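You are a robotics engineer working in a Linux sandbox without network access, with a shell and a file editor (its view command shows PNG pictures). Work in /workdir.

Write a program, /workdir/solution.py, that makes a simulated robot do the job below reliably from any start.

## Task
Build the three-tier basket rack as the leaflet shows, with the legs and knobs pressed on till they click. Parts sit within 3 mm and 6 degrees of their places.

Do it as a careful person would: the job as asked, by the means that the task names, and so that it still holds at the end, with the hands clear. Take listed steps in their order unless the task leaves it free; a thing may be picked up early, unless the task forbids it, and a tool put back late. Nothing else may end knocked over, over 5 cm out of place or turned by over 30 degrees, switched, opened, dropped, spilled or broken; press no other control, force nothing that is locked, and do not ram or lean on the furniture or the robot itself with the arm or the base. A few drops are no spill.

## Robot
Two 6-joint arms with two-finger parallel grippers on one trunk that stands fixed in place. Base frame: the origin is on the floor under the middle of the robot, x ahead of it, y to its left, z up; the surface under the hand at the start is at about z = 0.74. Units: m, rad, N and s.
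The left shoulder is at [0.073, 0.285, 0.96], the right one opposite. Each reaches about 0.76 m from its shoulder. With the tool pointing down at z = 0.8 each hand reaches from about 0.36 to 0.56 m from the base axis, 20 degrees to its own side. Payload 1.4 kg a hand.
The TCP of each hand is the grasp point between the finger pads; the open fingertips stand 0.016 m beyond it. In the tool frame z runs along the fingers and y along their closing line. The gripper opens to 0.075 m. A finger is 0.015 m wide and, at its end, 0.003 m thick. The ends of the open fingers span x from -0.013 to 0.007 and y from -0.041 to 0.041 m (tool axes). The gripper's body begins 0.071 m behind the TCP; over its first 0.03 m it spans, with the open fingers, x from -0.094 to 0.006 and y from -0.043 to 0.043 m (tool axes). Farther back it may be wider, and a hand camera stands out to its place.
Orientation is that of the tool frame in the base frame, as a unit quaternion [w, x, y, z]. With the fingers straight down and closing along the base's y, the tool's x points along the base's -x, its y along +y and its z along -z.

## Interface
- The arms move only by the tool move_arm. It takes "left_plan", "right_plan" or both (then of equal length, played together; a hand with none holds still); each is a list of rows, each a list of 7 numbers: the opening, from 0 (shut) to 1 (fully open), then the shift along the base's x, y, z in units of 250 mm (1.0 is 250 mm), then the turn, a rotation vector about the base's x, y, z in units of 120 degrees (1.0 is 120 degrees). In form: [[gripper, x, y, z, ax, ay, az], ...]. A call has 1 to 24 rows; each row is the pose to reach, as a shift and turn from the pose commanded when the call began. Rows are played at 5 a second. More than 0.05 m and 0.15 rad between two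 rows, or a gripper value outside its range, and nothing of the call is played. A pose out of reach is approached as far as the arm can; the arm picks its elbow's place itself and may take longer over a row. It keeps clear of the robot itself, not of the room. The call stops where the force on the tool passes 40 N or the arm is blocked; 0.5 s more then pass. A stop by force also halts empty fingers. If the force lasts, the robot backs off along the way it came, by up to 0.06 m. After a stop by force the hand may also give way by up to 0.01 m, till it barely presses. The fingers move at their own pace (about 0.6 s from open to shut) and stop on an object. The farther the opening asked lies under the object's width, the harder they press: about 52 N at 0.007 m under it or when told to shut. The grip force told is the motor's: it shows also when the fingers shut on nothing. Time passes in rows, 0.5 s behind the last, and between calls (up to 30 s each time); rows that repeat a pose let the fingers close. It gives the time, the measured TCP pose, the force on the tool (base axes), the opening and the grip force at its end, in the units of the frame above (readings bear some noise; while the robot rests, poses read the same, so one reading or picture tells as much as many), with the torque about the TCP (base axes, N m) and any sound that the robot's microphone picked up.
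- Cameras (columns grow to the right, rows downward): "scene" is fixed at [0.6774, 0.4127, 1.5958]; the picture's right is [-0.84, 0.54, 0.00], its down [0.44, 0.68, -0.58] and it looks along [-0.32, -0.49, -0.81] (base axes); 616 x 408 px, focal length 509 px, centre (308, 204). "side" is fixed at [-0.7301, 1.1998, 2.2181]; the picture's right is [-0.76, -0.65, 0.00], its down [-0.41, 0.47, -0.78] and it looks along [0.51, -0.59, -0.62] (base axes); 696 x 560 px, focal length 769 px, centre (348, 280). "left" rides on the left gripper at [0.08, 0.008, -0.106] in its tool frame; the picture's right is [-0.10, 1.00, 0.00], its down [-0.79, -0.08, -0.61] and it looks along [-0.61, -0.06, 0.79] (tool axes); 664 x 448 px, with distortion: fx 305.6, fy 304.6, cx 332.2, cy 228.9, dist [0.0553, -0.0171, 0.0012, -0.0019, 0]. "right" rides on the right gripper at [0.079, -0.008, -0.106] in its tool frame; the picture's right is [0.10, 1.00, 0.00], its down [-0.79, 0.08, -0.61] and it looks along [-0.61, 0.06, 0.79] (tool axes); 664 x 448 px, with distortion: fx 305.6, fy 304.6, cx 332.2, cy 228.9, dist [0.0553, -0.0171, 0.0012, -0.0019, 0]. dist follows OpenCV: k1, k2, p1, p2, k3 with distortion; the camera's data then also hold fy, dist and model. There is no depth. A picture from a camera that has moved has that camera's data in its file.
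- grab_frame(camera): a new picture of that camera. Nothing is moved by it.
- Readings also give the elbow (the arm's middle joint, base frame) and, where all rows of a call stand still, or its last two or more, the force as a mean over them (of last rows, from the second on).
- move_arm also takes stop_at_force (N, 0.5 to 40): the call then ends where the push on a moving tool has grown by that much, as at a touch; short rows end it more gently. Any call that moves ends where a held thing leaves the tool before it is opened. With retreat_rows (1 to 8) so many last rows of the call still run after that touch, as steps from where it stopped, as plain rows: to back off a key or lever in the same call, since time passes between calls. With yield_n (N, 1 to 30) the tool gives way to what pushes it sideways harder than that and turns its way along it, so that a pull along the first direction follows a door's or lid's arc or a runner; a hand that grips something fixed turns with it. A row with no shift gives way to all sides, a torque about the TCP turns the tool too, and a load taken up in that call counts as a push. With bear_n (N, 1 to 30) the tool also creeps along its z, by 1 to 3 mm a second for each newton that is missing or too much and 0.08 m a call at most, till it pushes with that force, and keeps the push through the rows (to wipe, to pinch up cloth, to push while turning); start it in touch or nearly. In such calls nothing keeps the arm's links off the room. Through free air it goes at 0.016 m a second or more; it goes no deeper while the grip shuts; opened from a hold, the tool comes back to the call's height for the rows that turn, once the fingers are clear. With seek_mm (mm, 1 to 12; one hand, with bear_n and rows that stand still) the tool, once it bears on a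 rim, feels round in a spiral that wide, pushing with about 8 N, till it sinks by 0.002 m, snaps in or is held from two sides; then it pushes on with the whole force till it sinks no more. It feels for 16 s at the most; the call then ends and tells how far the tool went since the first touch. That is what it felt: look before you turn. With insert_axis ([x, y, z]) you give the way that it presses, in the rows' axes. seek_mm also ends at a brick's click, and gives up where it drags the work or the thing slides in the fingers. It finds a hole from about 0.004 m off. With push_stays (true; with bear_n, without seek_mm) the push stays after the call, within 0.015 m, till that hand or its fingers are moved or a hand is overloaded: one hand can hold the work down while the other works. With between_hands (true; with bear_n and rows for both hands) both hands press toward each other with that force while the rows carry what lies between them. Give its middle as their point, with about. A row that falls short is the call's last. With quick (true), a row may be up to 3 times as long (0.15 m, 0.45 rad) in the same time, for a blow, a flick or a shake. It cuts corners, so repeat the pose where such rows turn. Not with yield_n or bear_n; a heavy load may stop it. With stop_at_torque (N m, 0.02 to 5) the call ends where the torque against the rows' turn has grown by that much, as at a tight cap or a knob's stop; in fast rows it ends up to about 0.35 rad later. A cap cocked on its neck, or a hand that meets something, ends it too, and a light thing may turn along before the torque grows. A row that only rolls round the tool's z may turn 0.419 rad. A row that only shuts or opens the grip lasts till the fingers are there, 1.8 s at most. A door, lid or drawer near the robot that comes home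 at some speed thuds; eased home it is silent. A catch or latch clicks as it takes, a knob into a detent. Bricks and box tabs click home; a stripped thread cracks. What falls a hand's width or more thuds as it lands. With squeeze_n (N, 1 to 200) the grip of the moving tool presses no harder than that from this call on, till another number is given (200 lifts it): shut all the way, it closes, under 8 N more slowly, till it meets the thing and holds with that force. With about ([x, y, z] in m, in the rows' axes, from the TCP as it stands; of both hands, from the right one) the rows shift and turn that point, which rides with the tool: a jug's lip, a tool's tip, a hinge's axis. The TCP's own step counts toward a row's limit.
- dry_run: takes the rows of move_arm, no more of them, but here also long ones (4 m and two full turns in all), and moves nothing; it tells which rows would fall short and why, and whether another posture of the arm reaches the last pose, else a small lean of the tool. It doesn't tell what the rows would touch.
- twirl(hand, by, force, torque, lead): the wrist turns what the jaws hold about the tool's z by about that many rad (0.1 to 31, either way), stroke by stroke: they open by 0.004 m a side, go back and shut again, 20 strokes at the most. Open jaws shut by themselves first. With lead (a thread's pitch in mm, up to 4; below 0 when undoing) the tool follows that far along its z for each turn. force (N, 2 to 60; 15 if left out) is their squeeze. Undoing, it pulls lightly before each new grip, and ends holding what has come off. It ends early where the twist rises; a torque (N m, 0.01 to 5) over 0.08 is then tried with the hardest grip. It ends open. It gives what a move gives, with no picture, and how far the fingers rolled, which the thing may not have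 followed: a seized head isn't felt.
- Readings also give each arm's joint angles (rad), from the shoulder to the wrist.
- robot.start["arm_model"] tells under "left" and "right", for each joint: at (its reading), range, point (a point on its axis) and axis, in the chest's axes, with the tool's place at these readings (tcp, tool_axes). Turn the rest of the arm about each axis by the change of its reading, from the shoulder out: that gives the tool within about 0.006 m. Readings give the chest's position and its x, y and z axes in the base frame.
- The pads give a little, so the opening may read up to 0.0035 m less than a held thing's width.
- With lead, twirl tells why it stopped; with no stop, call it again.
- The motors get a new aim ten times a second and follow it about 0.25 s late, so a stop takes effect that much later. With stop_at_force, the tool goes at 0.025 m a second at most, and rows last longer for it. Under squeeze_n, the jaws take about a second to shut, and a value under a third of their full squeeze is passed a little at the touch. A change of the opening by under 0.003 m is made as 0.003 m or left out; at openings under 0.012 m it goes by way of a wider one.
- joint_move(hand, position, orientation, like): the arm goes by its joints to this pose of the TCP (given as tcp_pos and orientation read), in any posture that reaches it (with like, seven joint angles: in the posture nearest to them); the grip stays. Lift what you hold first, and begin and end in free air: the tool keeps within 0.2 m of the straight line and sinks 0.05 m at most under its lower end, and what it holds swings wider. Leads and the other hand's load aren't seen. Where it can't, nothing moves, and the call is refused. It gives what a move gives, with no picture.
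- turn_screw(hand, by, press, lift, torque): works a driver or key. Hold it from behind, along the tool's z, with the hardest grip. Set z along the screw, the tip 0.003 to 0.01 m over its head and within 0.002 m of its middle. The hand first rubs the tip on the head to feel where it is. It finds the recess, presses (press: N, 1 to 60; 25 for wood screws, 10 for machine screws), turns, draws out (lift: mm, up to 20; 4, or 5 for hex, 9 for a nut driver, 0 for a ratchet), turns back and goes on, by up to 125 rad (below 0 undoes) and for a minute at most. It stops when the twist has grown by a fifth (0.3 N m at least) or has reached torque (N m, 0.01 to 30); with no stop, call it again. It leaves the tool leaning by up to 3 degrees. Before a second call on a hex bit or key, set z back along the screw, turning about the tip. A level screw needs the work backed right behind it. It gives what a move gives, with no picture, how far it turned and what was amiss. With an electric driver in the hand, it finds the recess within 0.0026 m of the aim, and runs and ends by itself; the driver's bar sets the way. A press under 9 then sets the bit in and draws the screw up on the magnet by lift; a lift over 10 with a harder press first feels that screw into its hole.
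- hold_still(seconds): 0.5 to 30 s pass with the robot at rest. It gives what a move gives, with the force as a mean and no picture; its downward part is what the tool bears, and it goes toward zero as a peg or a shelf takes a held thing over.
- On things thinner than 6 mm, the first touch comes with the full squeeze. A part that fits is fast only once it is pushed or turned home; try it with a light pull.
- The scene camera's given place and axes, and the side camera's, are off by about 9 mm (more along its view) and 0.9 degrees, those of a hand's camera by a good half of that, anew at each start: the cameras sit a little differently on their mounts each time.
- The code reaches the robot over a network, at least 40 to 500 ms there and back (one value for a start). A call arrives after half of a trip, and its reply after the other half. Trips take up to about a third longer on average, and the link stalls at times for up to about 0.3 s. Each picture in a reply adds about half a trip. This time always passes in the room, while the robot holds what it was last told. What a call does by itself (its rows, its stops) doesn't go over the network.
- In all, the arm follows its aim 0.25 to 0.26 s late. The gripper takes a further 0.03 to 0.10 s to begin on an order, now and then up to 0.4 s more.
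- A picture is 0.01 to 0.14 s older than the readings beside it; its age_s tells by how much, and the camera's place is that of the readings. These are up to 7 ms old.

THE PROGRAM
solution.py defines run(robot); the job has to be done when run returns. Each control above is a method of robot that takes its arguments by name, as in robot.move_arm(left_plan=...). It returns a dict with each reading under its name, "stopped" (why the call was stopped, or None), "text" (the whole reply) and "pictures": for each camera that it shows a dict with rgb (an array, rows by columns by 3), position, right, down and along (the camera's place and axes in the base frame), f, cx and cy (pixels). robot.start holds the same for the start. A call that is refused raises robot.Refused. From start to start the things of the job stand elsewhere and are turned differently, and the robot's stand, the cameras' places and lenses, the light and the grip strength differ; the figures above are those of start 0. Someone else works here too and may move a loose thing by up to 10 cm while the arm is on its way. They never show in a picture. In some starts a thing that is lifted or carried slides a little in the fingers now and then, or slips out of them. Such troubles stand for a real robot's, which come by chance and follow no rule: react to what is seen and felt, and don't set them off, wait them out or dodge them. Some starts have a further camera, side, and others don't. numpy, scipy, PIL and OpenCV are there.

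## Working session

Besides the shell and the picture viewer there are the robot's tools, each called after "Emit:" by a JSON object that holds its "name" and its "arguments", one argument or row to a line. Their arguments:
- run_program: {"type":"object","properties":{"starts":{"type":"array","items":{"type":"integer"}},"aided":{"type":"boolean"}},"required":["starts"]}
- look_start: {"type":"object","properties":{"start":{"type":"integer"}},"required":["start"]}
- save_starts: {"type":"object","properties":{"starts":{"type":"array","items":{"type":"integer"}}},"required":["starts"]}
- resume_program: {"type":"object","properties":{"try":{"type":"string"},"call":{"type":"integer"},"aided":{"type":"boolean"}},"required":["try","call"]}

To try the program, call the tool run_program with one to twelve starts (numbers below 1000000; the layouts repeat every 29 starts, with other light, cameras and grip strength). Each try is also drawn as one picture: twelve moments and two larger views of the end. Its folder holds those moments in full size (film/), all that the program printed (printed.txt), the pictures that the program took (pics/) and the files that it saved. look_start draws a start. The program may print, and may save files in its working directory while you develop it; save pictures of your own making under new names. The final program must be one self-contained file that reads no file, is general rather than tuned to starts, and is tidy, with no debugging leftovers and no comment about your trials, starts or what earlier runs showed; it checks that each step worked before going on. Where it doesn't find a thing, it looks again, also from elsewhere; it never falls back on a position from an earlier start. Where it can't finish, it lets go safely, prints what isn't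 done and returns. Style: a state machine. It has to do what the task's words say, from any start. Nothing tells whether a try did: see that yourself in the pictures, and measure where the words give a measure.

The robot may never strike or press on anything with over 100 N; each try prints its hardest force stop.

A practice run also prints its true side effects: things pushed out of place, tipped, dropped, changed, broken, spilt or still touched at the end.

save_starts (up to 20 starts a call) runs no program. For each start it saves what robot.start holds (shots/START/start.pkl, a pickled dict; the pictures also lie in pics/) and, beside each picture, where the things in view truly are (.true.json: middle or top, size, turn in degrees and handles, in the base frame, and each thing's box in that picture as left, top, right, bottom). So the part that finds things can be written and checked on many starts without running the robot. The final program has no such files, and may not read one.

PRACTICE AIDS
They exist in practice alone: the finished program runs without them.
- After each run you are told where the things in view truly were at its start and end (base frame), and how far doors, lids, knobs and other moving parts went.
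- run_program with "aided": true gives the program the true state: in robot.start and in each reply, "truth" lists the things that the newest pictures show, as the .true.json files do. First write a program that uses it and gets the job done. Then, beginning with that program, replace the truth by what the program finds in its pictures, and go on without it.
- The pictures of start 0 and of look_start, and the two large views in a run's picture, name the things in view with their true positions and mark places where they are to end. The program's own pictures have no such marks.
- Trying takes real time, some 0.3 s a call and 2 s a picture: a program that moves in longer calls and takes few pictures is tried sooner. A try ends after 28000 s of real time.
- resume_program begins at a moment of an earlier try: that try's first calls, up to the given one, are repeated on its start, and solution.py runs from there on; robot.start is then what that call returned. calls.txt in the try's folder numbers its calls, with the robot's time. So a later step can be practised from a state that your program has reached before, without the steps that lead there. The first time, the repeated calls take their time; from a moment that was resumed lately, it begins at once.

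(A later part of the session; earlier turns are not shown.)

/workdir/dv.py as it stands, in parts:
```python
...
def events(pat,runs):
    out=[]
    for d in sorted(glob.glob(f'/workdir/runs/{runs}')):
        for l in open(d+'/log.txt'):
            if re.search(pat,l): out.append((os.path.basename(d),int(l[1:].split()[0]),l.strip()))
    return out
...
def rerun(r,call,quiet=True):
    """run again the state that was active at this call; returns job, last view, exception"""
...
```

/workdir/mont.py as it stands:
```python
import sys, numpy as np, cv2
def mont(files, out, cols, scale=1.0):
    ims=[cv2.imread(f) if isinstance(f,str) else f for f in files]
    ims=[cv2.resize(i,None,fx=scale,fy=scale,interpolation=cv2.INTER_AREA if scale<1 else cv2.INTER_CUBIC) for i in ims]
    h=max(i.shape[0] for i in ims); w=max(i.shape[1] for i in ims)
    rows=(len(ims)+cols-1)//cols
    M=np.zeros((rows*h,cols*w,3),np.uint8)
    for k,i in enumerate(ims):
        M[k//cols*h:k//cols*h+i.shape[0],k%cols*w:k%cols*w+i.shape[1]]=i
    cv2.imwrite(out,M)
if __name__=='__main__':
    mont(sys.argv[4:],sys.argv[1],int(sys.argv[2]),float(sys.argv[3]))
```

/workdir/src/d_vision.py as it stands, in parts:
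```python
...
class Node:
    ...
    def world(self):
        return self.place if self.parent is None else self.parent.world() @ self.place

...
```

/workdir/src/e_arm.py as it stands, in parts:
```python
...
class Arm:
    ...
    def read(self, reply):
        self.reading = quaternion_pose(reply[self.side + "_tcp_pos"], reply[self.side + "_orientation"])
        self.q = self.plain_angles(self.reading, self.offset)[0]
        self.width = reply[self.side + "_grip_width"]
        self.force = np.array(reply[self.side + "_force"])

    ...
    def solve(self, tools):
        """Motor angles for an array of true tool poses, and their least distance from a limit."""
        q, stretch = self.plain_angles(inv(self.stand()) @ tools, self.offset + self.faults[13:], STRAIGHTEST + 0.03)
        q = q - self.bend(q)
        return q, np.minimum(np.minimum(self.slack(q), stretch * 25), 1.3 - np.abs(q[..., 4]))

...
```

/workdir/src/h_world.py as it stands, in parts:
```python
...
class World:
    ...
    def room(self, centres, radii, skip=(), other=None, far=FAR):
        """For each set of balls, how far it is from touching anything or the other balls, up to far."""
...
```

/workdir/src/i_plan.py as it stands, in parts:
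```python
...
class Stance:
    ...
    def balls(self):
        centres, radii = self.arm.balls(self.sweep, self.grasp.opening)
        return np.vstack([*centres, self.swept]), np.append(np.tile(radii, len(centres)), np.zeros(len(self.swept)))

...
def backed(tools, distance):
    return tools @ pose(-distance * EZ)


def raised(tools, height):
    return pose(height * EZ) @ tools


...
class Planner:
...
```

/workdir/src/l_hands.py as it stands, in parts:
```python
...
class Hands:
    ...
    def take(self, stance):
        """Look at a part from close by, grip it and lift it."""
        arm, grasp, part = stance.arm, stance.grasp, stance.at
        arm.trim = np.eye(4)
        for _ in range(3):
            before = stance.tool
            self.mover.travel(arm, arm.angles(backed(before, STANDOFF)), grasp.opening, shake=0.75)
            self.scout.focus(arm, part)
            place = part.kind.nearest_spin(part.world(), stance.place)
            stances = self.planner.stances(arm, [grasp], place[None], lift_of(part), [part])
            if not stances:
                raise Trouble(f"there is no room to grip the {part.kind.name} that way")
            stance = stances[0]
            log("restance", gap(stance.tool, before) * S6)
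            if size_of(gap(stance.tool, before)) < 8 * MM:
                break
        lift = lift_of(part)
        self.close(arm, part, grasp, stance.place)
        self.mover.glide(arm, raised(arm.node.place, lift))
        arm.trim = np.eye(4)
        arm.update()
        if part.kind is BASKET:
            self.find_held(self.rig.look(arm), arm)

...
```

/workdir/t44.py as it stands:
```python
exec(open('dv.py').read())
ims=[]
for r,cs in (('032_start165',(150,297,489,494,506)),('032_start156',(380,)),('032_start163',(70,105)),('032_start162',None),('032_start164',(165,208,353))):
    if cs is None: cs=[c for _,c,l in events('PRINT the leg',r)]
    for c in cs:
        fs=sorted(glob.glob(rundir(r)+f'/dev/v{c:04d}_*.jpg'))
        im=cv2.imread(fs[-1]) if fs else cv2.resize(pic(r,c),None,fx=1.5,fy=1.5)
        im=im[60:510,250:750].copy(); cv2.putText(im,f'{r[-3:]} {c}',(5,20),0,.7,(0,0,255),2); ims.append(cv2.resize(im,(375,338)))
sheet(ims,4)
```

View /workdir/tmp/a.png

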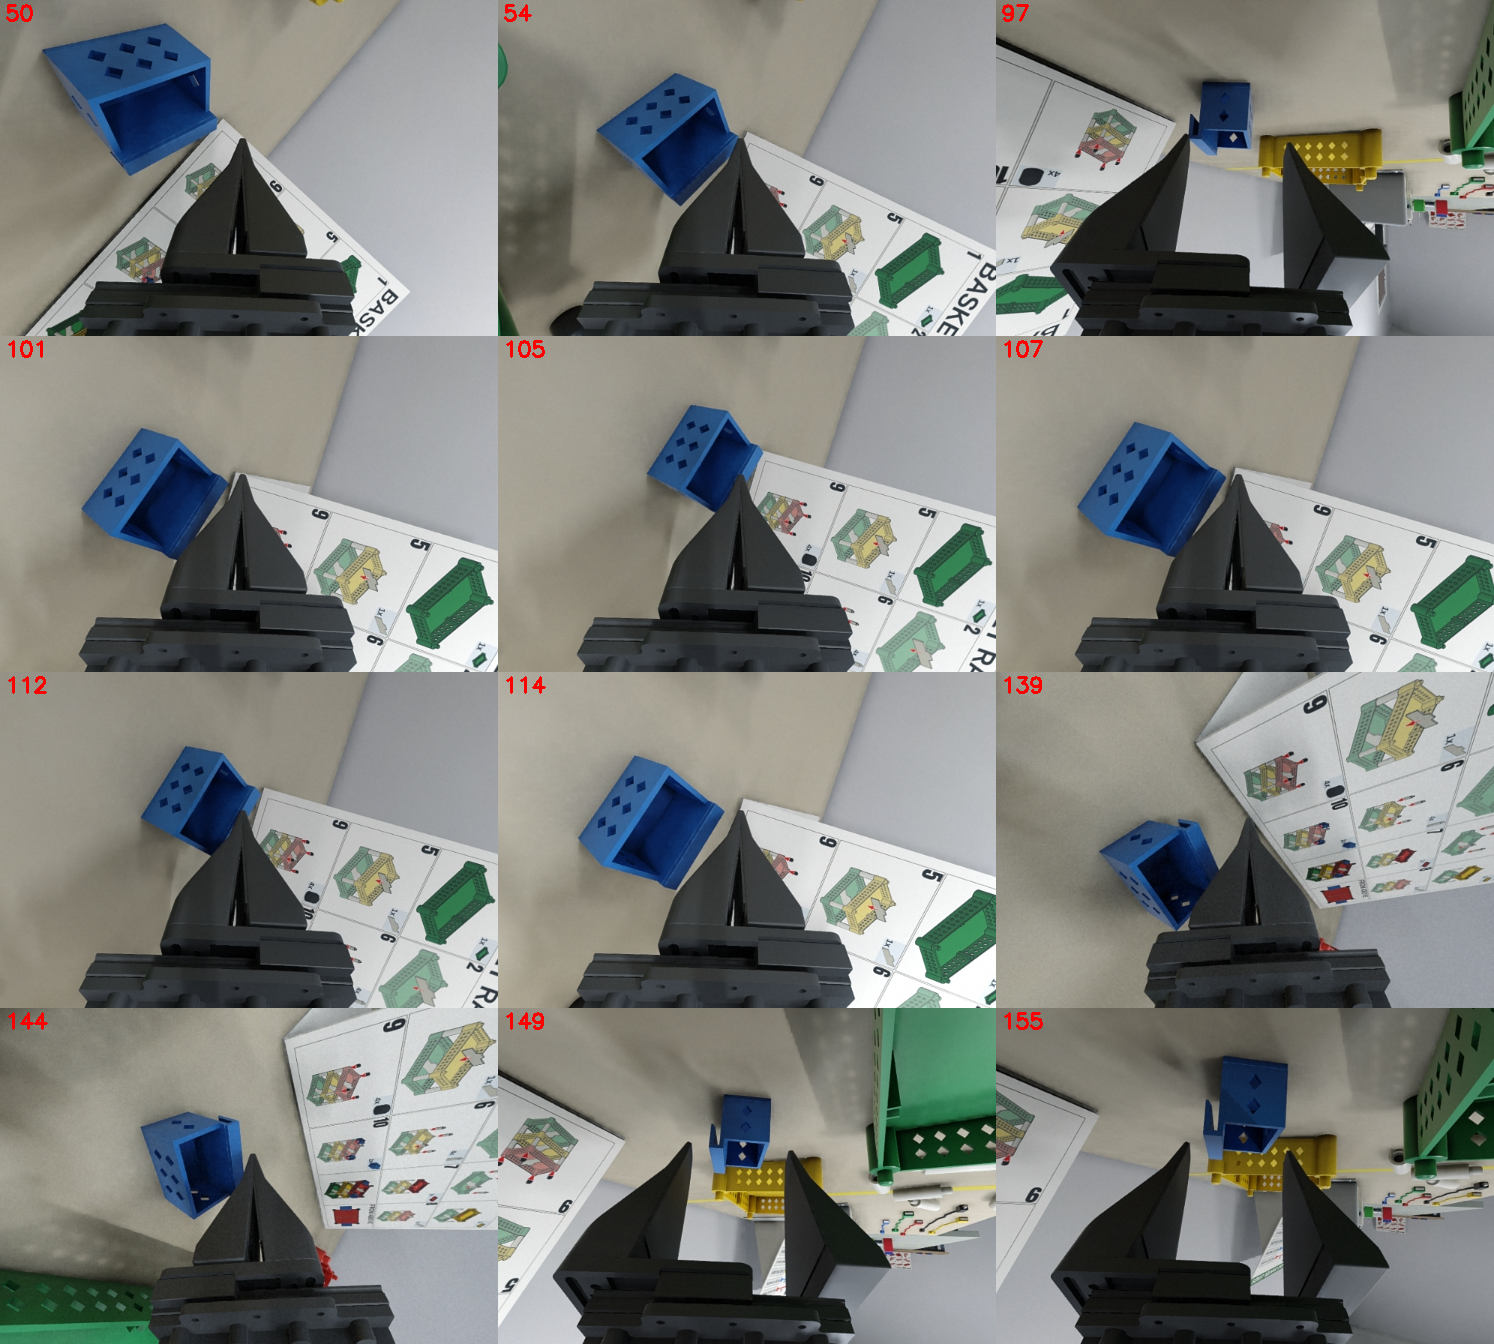

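```bash
cd /workdir; sed -i 's/(150,297,489,494,506)/(150,297,489,493,497)/' t44.py; python3 t44.py
```

```text
(no output)
```

View /workdir/tmp/a.png

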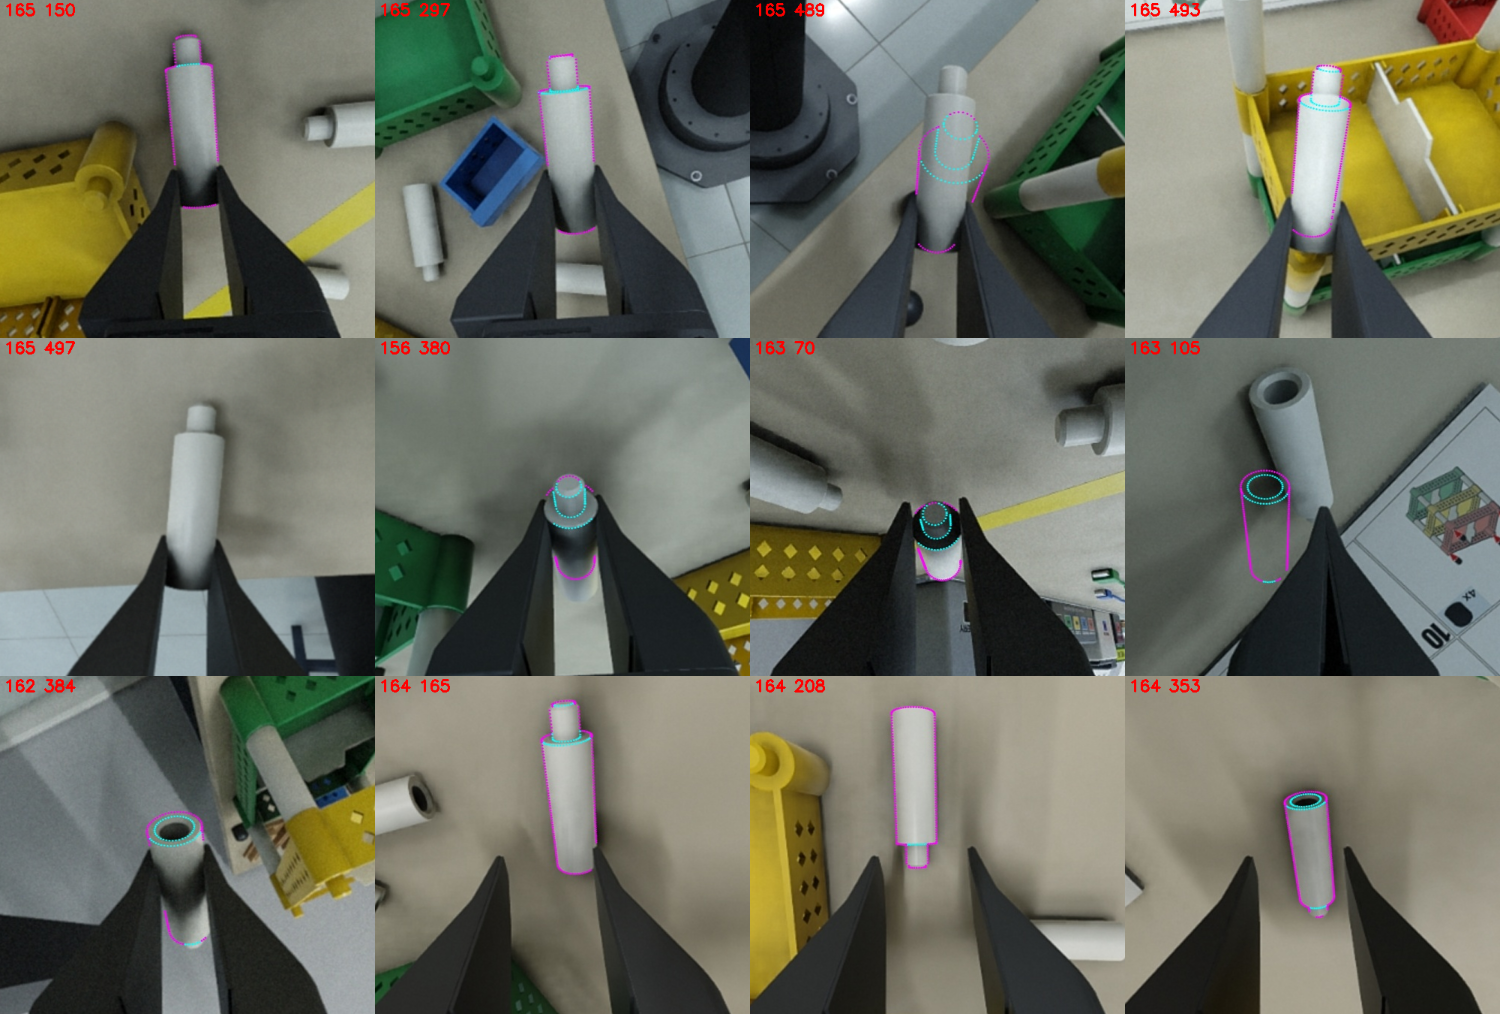

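```bash
cd /workdir; cat > t45.py <<'E'
exec(open('dv.py').read())
st=Planner.stances
def spy(self,arm,grasps,places,rise,skip,*a):
    out=st(self,arm,grasps,places,rise,skip,*a)
    if len(grasps)==1 and not out:
        tool=places[0]@grasps[0].tool
        s=[arm.solve(t) for t in (tool,raised(tool,rise),backed(tool,STANDOFF))]
        g=grasps[0]
        rooms=[self.world.room(*arm.balls(q[None],o),skip)[0]*1e3 for q,o in ((s[0][0],g.opening),(s[1][0],g.opening),(s[2][0],g.opening),(s[0][0],g.width))]
        print('   slack',np.round([x[1] for x in s],2),'q',s[0][0].round(2),'rooms',np.round(rooms,1))
    return out
Planner.stances=spy
for r,c,l in events('no room to grip','032*'):
    print(r,c,l[-30:], [x[2][x[2].index('[',5):][:45] for x in events('focus',r) if x[1]==c])
    try: rerun(r,c)
    except Exception as e: print(repr(e))
E
python3 t45.py
```

```text
032_start146 110  room to grip the leg that way ['[  26.14   57.21    0.      0.      0.   -179']
   slack [-4.07 -4.09 -4.65] q [0.45 1.47 0.14 2.02 0.36 2.56] rooms [-10.3  -6.    2.1  -8.9]
032_start153 201  room to grip the leg that way ['[ 2.61  5.89  0.   -0.    0.    0.16] [ 0.   ']
   slack [ 0.02 -0.01  0.29] q [ 0.41  1.46  0.14  1.15 -0.52 -0.86] rooms [ 1.7 21.6 34.4  1.7]
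032_start159 131  room to grip the leg that way ['[ 9.1   3.55  0.   -0.    0.    0.28] [ 0.   ']
   slack [-0.07 -0.09  0.38] q [ 0.07  1.47  0.14  0.99 -0.32 -0.55] rooms [ 1.6 21.3 38.1  1.6]
032_start161 97  room to grip the cup that way ['[12.21 -1.99  0.   -0.    0.    8.12] [-0.   ']
   slack [-0.08 -0.11  0.42] q [ 0.34  1.46  0.14  0.76 -0.48 -0.45] rooms [16.4 33.4 40.  16.4]
032_start161 155  room to grip the cup that way ['[-1.29  1.45  0.   -0.   -0.   -2.21] [ 0.   ']
   slack [0.22 0.18 0.61] q [ 0.46  1.35  0.36  0.59 -0.39 -0.34] rooms [ 4.2 12.9  6.7  4.2]
032_start161 458  room to grip the leg that way ['[ 0.07 -1.41 -0.    0.    0.    0.29] [ 0.   ']
   slack [0.88 0.83 0.78] q [-0.32  0.93  1.14  0.89 -0.1   1.08] rooms [ 2.3 12.5 19.2 -0.8]
032_start163 60  room to grip the leg that way ['[ 70.59  -9.92   0.    -0.     0.   180.01] [']
   slack [-6.47 -6.49 -7.16] q [-0.39  1.48  0.14  2.08  0.1   2.97] rooms [-6.3 -0.3  2.2 -6.3]
032_start164 128  room to grip the leg that way ['[ 7.34 -1.97  0.   -0.    0.   -0.18] [ 0.   ']
   slack [-0.01 -0.06 -0.14] q [-0.34  1.42  0.14  1.54 -0.01 -1.49] rooms [ 5.6 25.3 31.7  5.6]
032_start164 165  room to grip the leg that way ['[ 5.75 -1.04  0.    0.   -0.    0.03] [-0.   ']
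   slack [ 0.06  0.01 -0.08] q [-0.36  1.4   0.19  1.51 -0.01  1.6 ] rooms [ 5.7 25.6 40.   5.7]
032_start164 208  room to grip the leg that way ['[-0.55  0.19  0.    0.    0.   -4.64] [ 0.   ']
   slack [0.82 0.79 0.69] q [ 0.3   0.87  1.43  0.93  0.44 -1.24] rooms [-2.8  6.1 21.3  3.5]
032_start164 353  room to grip the leg that way ['[-4.61  0.42  0.    0.   -0.   -0.  ] [ 0.   ']
   slack [0.67 0.67 0.67] q [-0.21  1.08  0.84  1.01  0.02 -1.39] rooms [2.3 6.6 4.1 3.7]
032_start164 355  room to grip the leg that way ['[-0.27 -0.89  0.    0.   -0.   -0.07] [ 0.   ']
   slack [0.65 0.63 0.65] q [-0.13  1.12  0.76  1.05  0.03 -1.32] rooms [ 2.3 13.8  7.4  3.7]
032_start165 55 room to grip the knob that way ['[-1.35  2.    0.    0.   -0.   -0.01] [ 0.   ']
   slack [0.74 0.69 0.61] q [ 0.68  0.89  1.2   1.03 -0.01 -0.81] rooms [-1.2  4.5 10.6  4.7]
032_start165 506  room to grip the leg that way ['[ 3.45 -2.04  0.   -0.   -0.   -0.14] [ 0.   ']
   slack [0.28 0.24 0.1 ] q [-0.33  1.08  1.03  1.49  0.01 -0.07] rooms [2.9 3.  6.9 2.9]
```

```bash
cd /workdir && wc -l src/*.py && cat src/k_scout.py
```

```text
   119 src/a_geom.py
   147 src/b_shape.py
   140 src/c_parts.py
   307 src/d_vision.py
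   211 src/e_arm.py
   124 src/f_kinds.py
   234 src/g_find.py
   126 src/h_world.py
   334 src/i_plan.py
   243 src/j_rig.py
   253 src/k_scout.py
   419 src/l_hands.py
   511 src/m_job.py
   183 src/z_dev.py
  3351 total


# ---------------------------------------------------------------- looking for the parts

SURE = 0.2


def overlap(first, second):
    """Whether two parts can't both be where they seem to be."""
    depth = -first.shape.distance(apply(inv(first.world()) @ second.world(), second.kind.skin)).min()
    return depth > 2.5 * MM or first.kind is second.kind and np.linalg.norm(first.middle() - second.middle()) < 0.4 * first.shape.radius


class Scout:
    """Keeps the world's list of parts true to the pictures."""

    def __init__(self, rig, world, mover):
        self.rig, self.world, self.mover = rig, world, mover
        self.spots = CELLS[3:-6:2, 4:-4:2, 0].reshape(-1, 3)
        self.unseen = np.where(self.spots[:, 1] < 0.42, 1.0, 0.2)
        self.searches = 0

    def of(self, kind, colour):
        """The parts of a kind, the surest first."""
        return sorted((part for part in self.world.bodies() if part.kind is kind and part.colour == colour),
                      key=lambda part: -part.trust())

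    def sure(self, kind, colour):
        """The parts of a kind that the pictures bear out well and that have bench round them, as many as the kit has."""
        return [part for part in self.of(kind, colour) if part.trust() >= SURE and (
            part.parent or self.world.bare(ring(*part.middle(), part.shape.radius + 0.015)).mean() > 0.35)][:KIT[kind, colour]]

    def missing(self):
        return [sort for sort, count in KIT.items() if len(self.sure(*sort)) < count]

    def observe(self, view, fitted=None):
        """Follow, drop and add loose parts by what a picture shows; one may have been fitted to it already."""
        doubts = []
        for part in [part for part in self.world.parts if part.parent is None and not part.built and part is not fitted]:
            seen = self.follow(view, part)
            seen.score -= UNUSUAL * part.kind.tipped(part.place)
            if seen.shown > 0.5 and seen.score < 0.8:
                doubts.append((part, seen))
        lacking = self.missing()
        for (kind, colour), count in KIT.items():
            doubted = [(part, seen) for part, seen in doubts if part.kind is kind and part.colour == colour]
            if not doubted and ((kind, colour) not in lacking or kind is DIVIDER and (HOLDER, "wood") in lacking):
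                continue
            known = [body for part in self.world.parts if all(part is not d for d, _ in doubted)
                     for body in [part] + part.contents]
            for new in find(view, kind, colour, known):
                old = next((d for d in doubted if overlap(d[0], new)), None)
                if old:
                    doubted.remove(old)
                    if new.score > old[1].score + 0.03:
                        old[0].place = new.place
                    old[0].credit(new.score)
                elif self.plausible(new):
                    new.credit(new.score)
                    self.world.parts.append(new)
            for part, seen in doubted:
                if seen.score < 0.45:
                    self.world.remove(part)
            for extra in self.of(kind, colour)[count + (count > 1):]:
                self.world.remove(extra)
        self.world.carve(view)

    def follow(self, view, part):
        """Fit a known part to a picture, and keep the fit if it is good and from about as near as the last."""
        others, before = self.world.bodies(), part.place
        seen = Evidence(view, part, others)
        if seen.shown < 0.12:
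            return seen
        seen = settle(view, part, others, {part: loose(0.004, 0.08)}, (7, 3))
        distance = np.linalg.norm(part.middle() - view.world()[:3, 3]) / max(seen.shown, 0.1) ** 0.5
        moved = np.linalg.norm(part.place[:3, 3] - before[:3, 3]) > 0.01 * (1 + distance)
        if (seen.score > 0.6 or seen.edges > 0.75) and (distance < 1.3 * part.distance or moved and seen.score > 0.8):
            part.place, part.distance = part.kind.level(part.place, before), distance
        else:
            part.place = before
        if seen.shown > 0.5 and seen.score >= 0.8:
            part.credit(seen.score)
        return seen

    def plausible(self, part):
        """Whether a new part lies on the bench, about within reach and clear of the others."""
        return (apply(part.place, part.kind.skin)[:, 0].min() > BENCH_LOW[0] - 0.01
                and min(np.linalg.norm((part.middle() - arm.foot)[:2]) for arm in self.rig.arms) < 0.71 + part.shape.radius
                and not any(overlap(body, part) for body in self.world.standing()))

    def viewpoint(self, arm, points, weights, count=300, heights=(0.88, 1.02), normal=None):
        """Angles from which a hand's camera sees much of these points, nearby, from above and, if given, along a normal."""
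        centre = points[RANDOM.choice(len(points), count, p=weights / weights.sum())]
        azimuth = np.arctan2(centre[:, 1] - arm.foot[1], centre[:, 0] - arm.foot[0])
        tilt, swing, roll = RANDOM.uniform([-15, -35, -90], [45, 35, 90], (count, 3)).T * DEG
        axes = turns(azimuth, 2) @ turns(math.pi - tilt, 1) @ turns(swing, 0) @ turns(roll, 2)
        sight = axes @ unit(np.array([-0.3, 0, 1]))
        drop = RANDOM.uniform(*heights, count) + 0.1 - centre[:, 2]
        eyes = centre + sight * (drop / np.minimum(sight[:, 2], -0.3))[:, None] + RANDOM.normal(0, 0.02, (count, 3))
        tools = poses(eyes - axes @ CAMERA, axes)
        q, slack = arm.solve(tools)
        facing = np.ones(count) if normal is None else (sight @ normal) ** 2
        ok = (slack > 0.1) & (sight[:, 2] < (-0.6 if normal is None else -0.52)) & (facing > 0.3)
        if ok.any():
            other = arm.other.balls(arm.other.q if arm.other.held else arm.other.parking, OPEN, arm.other.load())
            ok[ok] = self.world.room(*arm.balls(q[ok], OPEN), other=other) > 0.03
        gains = []
        for camera in tools[ok] @ arm.mount:
            seen = apply(inv(camera), points)
            x, y = (seen[:, :2] / np.maximum(seen[:, 2:], 1e-3)).T
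            shown = (np.abs(x) < 0.95) & (y > -0.66) & (y < 0.12)
            gains.append((weights * shown / np.maximum(np.linalg.norm(seen, axis=1), 0.3) ** 2).sum())
        return [q[ok][k] for k in np.argsort(-facing[ok] * gains)[:4]]

    def visit(self, arm, viewpoints):
        """A picture from the first of these viewpoints that the arm can get to, fixed in the base frame."""
        arm.trim = np.eye(4)
        for q in viewpoints:
            if self.mover.reach(arm, q, OPEN, shake=0.75):
                view = self.rig.look(arm)
                view.attach(None)
                return view
        return None

    def note(self, view):
        """Mark the spots of the bench that a picture showed well, and less so those that were far or hidden."""
        ok, eye = view.shown(apply(inv(view.world()), self.spots))[1], view.world()[:3, 3]
        self.unseen[ok] *= 0.6
        ok &= np.linalg.norm(self.spots - eye, axis=1) < 0.5
        for body in self.world.standing():
            into = inv(body.world())
            ok[ok] = np.isinf(body.shape.hit(apply(into, eye), (self.spots[ok] - eye) @ into[:3, :3].T))
        self.unseen[ok] *= 0.17

    def survey(self):
        """Look at the baskets from both hands to learn the arms' faults, and find the parts in these pictures."""
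        self.world.carve(self.rig.overlook("scene"))
        for arm in self.rig.arms[::-1]:
            self.mover.park(arm)
        fixed = [self.rig.overlook(camera) for camera in ("scene", "side") if camera in self.rig.robot.start["pictures"]]
        wide = loose(0.02, 0.2, 0.012, 0.05)
        for view in fixed:
            self.world.carve(view)
        rough = [part for colour in TIERS for part in find(fixed[0], BASKET, colour, [], BASKET.rests[:1], wide)[:1]]
        corners = np.array([apply(part.place, corner) for part in rough for corner in POSTS]).reshape(-1, 3)
        shots, sightings, unknown = [], [], np.where(self.world.clean(self.spots), 0.4, 1.5)
        for arm in self.rig.arms:
            count, weights = 0, np.where(np.linalg.norm(corners - arm.foot, axis=1) < 0.78, 25.0, 0.1)
            for _ in range(8):
                near = np.linalg.norm(self.spots - arm.foot, axis=1) < 0.7
                view = self.visit(arm, self.viewpoint(arm, np.vstack([self.spots, corners]),
                                                      np.append(self.unseen * near * unknown + 1e-3, weights), 120))
                if view:
                    shots.append((arm, arm.q, view))
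                    self.note(view)
                    weights[view.shown(apply(inv(view.place), corners))[1]] *= 0.7
                    found = self.sightings(arm, view, wide)
                    sightings += found
                    count += bool(found)
                if count == 4:
                    break
        if not sightings:
            raise Trouble("no basket can be seen")
        for colour, place in calibrate(self.rig.arms, sightings).items():
            self.world.parts.append(Part(BASKET, colour, place))
            self.world.parts[-1].credit(1.0)
        self.world.unknown[:], self.world.cleanness[:] = True, 0
        for camera, view in zip(list(self.rig.cameras), fixed):
            Fit([view], {view: [0.012] * 3 + [0.02] * 3}, self.world.parts, reach=20)
            self.rig.cameras[camera] = view.place
        for arm, q, view in shots:
            view.place = arm.tool(q) @ arm.mount
            self.observe(view)
        for view in fixed:
            self.world.carve(view)
        for arm in self.rig.arms:
            arm.update()

    @staticmethod
    def sightings(arm, view, free):
        found = []
        for colour in TIERS:
            for part in find(view, BASKET, colour, [], BASKET.rests[:1], free, 0.76)[:1]:
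                fit = Fit([view], {part: 2 * free}, [part], reach=3)
                turn = np.kron(np.eye(2), arm.node.place[:3, :3].T)
                found.append((arm, arm.q, colour, inv(arm.node.place) @ part.place, turn @ fit.spread(part) @ turn.T))
        return found

    def focus(self, arm, part, least=0.6):
        """Find a part anew from close by, and by it how high the hand is."""
        whole, view = part.parent if isinstance(part.parent, Part) else part, self.rig.look(arm)
        free = {whole: loose(4 * MM, 4 * DEG, 0.01 * MM, 0.01 * DEG), arm.node: loose(0.01 * MM, 0.01 * DEG, 3 * MM, 0.5 * DEG)}
        priors = whole.place, arm.node.place
        seen = settle(view, whole, self.world.bodies(), free, (7, 3, NUDGES, 20, 30))
        log("focus", part.kind.name, f"shown {seen.shown:.2f} score {seen.score:.2f} edges {seen.edges:.2f}", gap(whole.place, priors[0]) * S6, gap(arm.node.place, priors[1]) * S6)
        show(view, [whole] + whole.contents, self.world.bodies())
        if max(seen.score, seen.edges) < least:
            whole.place, arm.node.place = priors
            self.observe(view)
            self.doubt(whole)
            raise Trouble(f"the {whole.kind.name} can't be made out where it was")
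        whole.place, whole.distance = whole.kind.level(whole.place, priors[0]), 0.2
        arm.trim = arm.node.place @ inv(arm.tool(arm.q))
        self.observe(view, whole if seen.score > 0.75 or whole.kind is not CUP else None)
        if part is not whole and (seen := Evidence(view, part, self.world.bodies())).score < least and seen.edges < 0.8:
            raise Trouble(f"the {part.kind.name} can't be made out in its holder")

    def doubt(self, part):
        """Have the next search look for a part again, first where it was."""
        part.credits = 0.0
        self.unseen += 30 * self.around(part)

    def around(self, part):
        return np.exp(-(np.linalg.norm((self.spots - part.middle())[:, :2], axis=1) / 0.1) ** 2)

    def forget(self, part):
        self.doubt(part)
        self.world.remove(part)

    def face(self, arm, body, normal=None):
        """A picture of a body from some place over it."""
        points = apply(body.world(), body.kind.skin)
        heights = points[:, 2].max() + np.array([-0.03, 0.15])
        return self.visit(arm, self.viewpoint(arm, points, np.ones(len(points)), 4000, heights, normal))

    def refind(self, seat):
        """Find the rack anew by the basket on this seat, its top one."""
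        site, free = seat.chain()[-1], [arm for arm in self.rig.arms if not arm.held]
        for attempt in range(5):
            view = self.face(free[attempt % len(free)], seat.part) if attempt else self.rig.overlook("scene")
            found = view and find(view, BASKET, seat.colour, [], BASKET.rests[:1], least=0.62, level=seat.world()[2, 3])
            if found:
                shift = BASKET.nearest_spin(found[0].place, seat.world()) @ inv(seat.world())
                log("refound", attempt, found[0].score, gap(shift @ site.place, site.place) * S6)
                site.place = BASKET.level(shift @ site.place, site.place)
                return
        raise Trouble("the rack can't be found")

    def search(self):
        """Take one more picture: of where the bench has been seen least, or every other time of a part that is in doubt."""
        interest = self.unseen * np.where(self.world.clean(self.spots), 0.2, 1)
        doubtful = [part for sort in self.missing() for part in self.of(*sort) if part not in self.sure(*sort)]
        self.searches += 1
        if doubtful and self.searches % 2:
            interest = self.around(RANDOM.choice(doubtful))
        wants = [interest * (np.linalg.norm(self.spots - arm.foot, axis=1) < 0.76) for arm in self.rig.arms]
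        arm, weights = max(zip(self.rig.arms, wants), key=lambda pair: pair[1].sum() * RANDOM.uniform(0.5, 1))
        view = self.visit(arm, self.viewpoint(arm, self.spots, weights + 1e-9))
        if view:
            self.observe(view)
            self.note(view)
        self.unseen *= 0.9
        self.unseen += 0.002
```

```bash
cd /workdir && cat src/j_rig.py
```

```text
# ---------------------------------------------------------------- talking to the robot

SHAKE = np.array([9, 25, -22, 24, 16, 14]) * 1e-3


class Trouble(Exception):
    """A step didn't go as planned."""

    def __init__(self, text, arm=None, thing=None):
        super().__init__(text)
        self.arm, self.thing = arm, thing


class Lost(Trouble):
    """The rack isn't where it was."""


class Stopped(Trouble):
    """A move ended early."""


class Slipped(Trouble):
    """A part has left the fingers."""


class Rig:
    """The two arms and the cameras. The joints are springs with friction, so the motors are told to aim beyond where
    a joint should go, and are shaken to rest where it must be exact."""

    def __init__(self, robot):
        self.robot = robot
        self.arms = [Arm(side, robot.start) for side in ("left", "right")]
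        self.cameras = {}
        self.tables = {}
        self.clicks = 0
        for arm, other in zip(self.arms, self.arms[::-1]):
            arm.other = other
            picture = robot.start["pictures"][arm.side]
            view = View(picture, inv(arm.reading) @ camera_pose(picture), arm.node)
            Fit([view], {view: [4.5 * MM] * 3 + [0.006] * 3}, arm.fingers(), reach=30)
            arm.mount = view.place

    def play(self, arm, aims, opening=None):
        """Have the motors aim at these angles, one after the other. With the elbow nearly straight, the joints' own
        friction reads as a great force, so a stop there is believed only when it comes again and again."""
        arm.opening, stops = min(arm.opening if opening is None else opening, OPEN), 0
        rows = self.rows(arm, np.clip(aims, arm.limits[:, 0] + 0.015, arm.limits[:, 1] - 0.015))
        while rows:
            start = arm.commanded(arm.aim)
            steps = [gap(tool, start) for tool in arm.commanded(np.array(rows[:24]))]
            steps = list(itertools.takewhile(lambda step: np.linalg.norm(step[3:]) < 2.0, steps))
            plan = [[float(x) for x in (arm.opening / OPEN, *step[:3] / 0.25, *step[3:] / (120 * DEG))] for step in steps]
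            try:
                reply = self.robot.move_arm(**{arm.side + "_plan": plan})
            except self.robot.Refused as refusal:
                raise Trouble(f"a move was refused: {refusal}")
            short = re.search(r"(?:stopped in row|out of reach)\D*(\d+)", reply["text"])
            played = min(max(int(short[1]), 1), len(plan)) if short else len(plan)
            arm.aim, rows = rows[played - 1], rows[played - bool(reply["stopped"]):]
            self.hear(reply)
            if reply["stopped"] or short:
                arm.aim, arm.adrift = arm.q, True
                rows = self.rows(arm, rows)
            self.feel()
            stops += bool(reply["stopped"])
            if reply["stopped"] and (arm.q[2] > 0.45 or stops > 2):
                raise Stopped(f"the {arm.side} arm was stopped: {reply['stopped']}")

    @staticmethod
    def rows(arm, aims):
        """These aims, with more between them wherever a step would be too long for a row."""
        rows, ahead = [arm.aim], list(aims)[::-1]
        while ahead:
            step = gap(arm.commanded(ahead[-1]), arm.commanded(rows[-1]))
            if np.linalg.norm(step[:3]) < 0.048 and np.linalg.norm(step[3:]) < 0.145:
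                rows.append(ahead.pop())
            else:
                ahead.append((rows[-1] + ahead[-1]) / 2)
        return rows[1:]

    def feel(self):
        """Check that each hand still has what it took."""
        for arm in self.arms:
            if arm.held and arm.width < 0.4 * arm.grasp.width:
                part, arm.held, arm.sag = arm.held, None, SAG
                raise Slipped(f"the {part.kind.name} has slipped out of the {arm.side} hand", arm, part)

    def hear(self, reply):
        for arm in self.arms:
            arm.read(reply)
            arm.update()
        self.clicks += sum(str(reply.get("heard")).count(sound) for sound in ("click", "snap"))

    @staticmethod
    def paced(arm, corners):
        """Angles along a path of corners, as far apart as the rows may be, with a soft start and end."""
        path = [corners[0]]
        for a, b in zip(corners, corners[1:]):
            tools = arm.commanded(np.linspace(a, b, 7))
            steps = np.array([gap(*pair) for pair in zip(tools, tools[1:])])
            rows = 6 * max(np.linalg.norm(steps[:, :3], axis=1).max() / 0.04, np.linalg.norm(steps[:, 3:], axis=1).max() / 0.13)
            path += list(np.linspace(a, b, int(rows) + 2)[1:])
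        if length_of(path[-2:]) > 0.035:
            path.insert(-1, 0.3 * path[-2] + 0.7 * path[-1])
        if length_of(path[:2]) > 0.035 and arm.held:
            path.insert(1, 0.7 * path[0] + 0.3 * path[1])

    def draw(self, arm, path, shake):
        """Draw the joints along a path against their friction; with shake, end by shaking them to rest."""
        aims, lead = [], np.zeros(6)
        for q, step in zip(path[1:], np.diff(path, axis=0)):
            way = np.clip(step / 0.003, -1, 1)
            lead = way + (1 - np.abs(way)) * lead
            aims.append(q + lead * arm.friction(q))
        swing = SHAKE + arm.friction(path[-1]) - FRICTION
        aims += [path[-1] + swing * size * (-1) ** k for k, size in enumerate(np.arange(shake, 0.01, -0.125))]
        self.play(arm, np.array(aims + [path[-1]] * (shake > 0)) - arm.sag)

    def move(self, arm, corners, shake=0.0):
        """Go along a path of corners. If the arm is stopped, it goes back a little along the way it came."""
        path = self.paced(arm, [arm.q] + list(corners))
        try:
            self.draw(arm, path, shake)
        except Stopped:
            reached = np.linalg.norm((path - arm.q) * LEVERS, axis=1).argmin()
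            way = [q for q in path[:reached + 1][::-1] if length_of([q, arm.q]) < 0.15]
            self.draw(arm, self.paced(arm, [arm.q] + way + [arm.q] * (not way)), 0.5)
            raise
        if shake >= 1:  # DEV
            log("  sag", (arm.q - arm.aim) * 1e3, "miss", arm.jacobian(arm.q)[:3] @ (arm.q - path[-1]) * 1e3)

    def steady(self, arm, q):
        """After a stop the motors' aim is known only roughly. Learn it from where the arm rests when it has been shaken;
        that is exact only with a bent elbow and a light load."""
        for _ in range(3):
            self.move(arm, [q], shake=1.0)
            if size_of(gap(arm.commanded(arm.q - arm.sag), arm.commanded(arm.aim))) < 3 * MM:
                arm.adrift = arm.q[2] < 0.5 or bool(arm.held and arm.held.kind is BASKET)
                return
            arm.aim = arm.q - arm.sag

    def push(self, arm, q, point, force, shake=0.0):
        """From these angles, push with a force at a point of the held part and ease off."""
        lean = arm.pushing(q, point, force)
        shares = [(0.3, 0), (0.65, 0), (1, 1), (1, -1), (1, 0.7), (1, -0.4), (0.5, 0), (0.2, 0), (0.04, 0), (0.04, 0)]
        self.play(arm, [q - arm.sag + lean * share + SHAKE * shake * size for share, size in shares])

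    def grip(self, arm, opening):
        self.play(arm, [arm.aim] * 2, opening)

    def picture(self, camera):
        return self.robot.grab_frame(camera=camera)["pictures"][camera]

    def toned(self, view, camera):
        colour = view.table_colour()
        if colour is not None:
            self.tables[camera] = colour.astype(np.float32)
        view.table = self.tables.get(camera, view.table)
        return view

    def look(self, arm):
        """A picture from a hand's camera, with the arms left out, but for the other's fingers if they hold something."""
        view, held = View(self.picture(arm.side), arm.mount, arm.node), arm.other.held
        centres, radii = arm.other.balls(arm.other.q, arm.other.width)
        covering = radii > 0.02
        view.cover_balls(centres[covering], radii[covering])
        if held:
            view.open[cv2.dilate(view.silhouette(held.shape, held.world()), disc(12)) > 0] = 1
            eye = view.world()[:3, 3]
            covering &= np.linalg.norm(centres - eye, axis=1) < np.linalg.norm(held.middle() - eye)
            view.cover_balls(centres[covering], radii[covering])
        view.cover(arm.gripper() + ([] if held else arm.other.gripper()), 2)
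        return self.toned(view, arm.side)

    def overlook(self, camera):
        """A picture from a fixed camera, with the arms left out."""
        picture = self.picture(camera)
        view = View(picture, self.cameras.setdefault(camera, camera_pose(picture)))
        for arm in self.arms:
            centres, radii = arm.balls(arm.q, arm.width)
            view.cover_balls(centres, radii + 0.015)
        return self.toned(view, camera)


class Mover:
    """Moves an arm through free air, with the other one out of its way."""

    def __init__(self, rig, planner):
        self.rig, self.planner = rig, planner

    def reach(self, arm, q, opening=None, skip=(), shake=0.0):
        """Go to these angles by any free way, and say whether there was one."""
        if not arm.other.held and q is not arm.parking:
            self.park(arm.other)
        if opening is not None and abs(opening - arm.opening) > MM:
            self.spread(arm, opening)
        corners = self.planner.route(arm, q, arm.width, skip)
        if corners:
            self.rig.move(arm, corners[1:], shake)
            if arm.adrift and shake > 0.7:
                self.rig.steady(arm, q)
        return bool(corners)

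    def travel(self, arm, q, opening=None, skip=(), shake=0.0):
        if not self.reach(arm, q, opening, skip, shake):
            raise Trouble(f"the {arm.side} arm finds no free way")

    def spread(self, arm, opening):
        """Set the empty fingers to an opening, where nothing lies between or beside them."""
        before = arm.opening
        if (q := self.planner.clearing(arm, opening)) is not arm.q:
            log("  clearing", (arm.tool(q) - arm.tool(arm.q))[:3, 3] * 1e3)
            self.travel(arm, q)
        self.rig.grip(arm, opening)
        if arm.width > opening + 8 * MM:
            self.rig.grip(arm, before)
            self.travel(arm, self.planner.lifted(arm, arm.q, 0.05))
            self.rig.grip(arm, opening)

    def park(self, arm):
        if length_of([arm.q, arm.parking]) > 0.08:
            self.travel(arm, arm.parking)

    def glide(self, arm, *tools, shake=0.0, step=10 * MM):
        """Take the tool in straight lines through poses nearby."""
        path = []
        for start, end in zip((arm.node.place,) + tools, tools):
            way = gap(end, start)
            count = int(np.linalg.norm(way * [1, 1, 1, 0.1, 0.1, 0.1]) / step) + 1
            path += [arm.angles(nudge(start, way * (k + 1) / count)) for k in range(count)]
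        self.rig.move(arm, path, shake)

    def home_in(self, arm, tool):
        """Draw the tool on where friction has kept it a little off a pose, and return how far off it still is."""
        for attempt in range(3):
            miss = np.linalg.norm(gap(arm.node.place, tool)[:3])
            if attempt < 2 and 3 * MM < miss < 14 * MM:
                self.glide(arm, tool)
                log("  homed", gap(arm.node.place, tool) * S6)
        return miss
```

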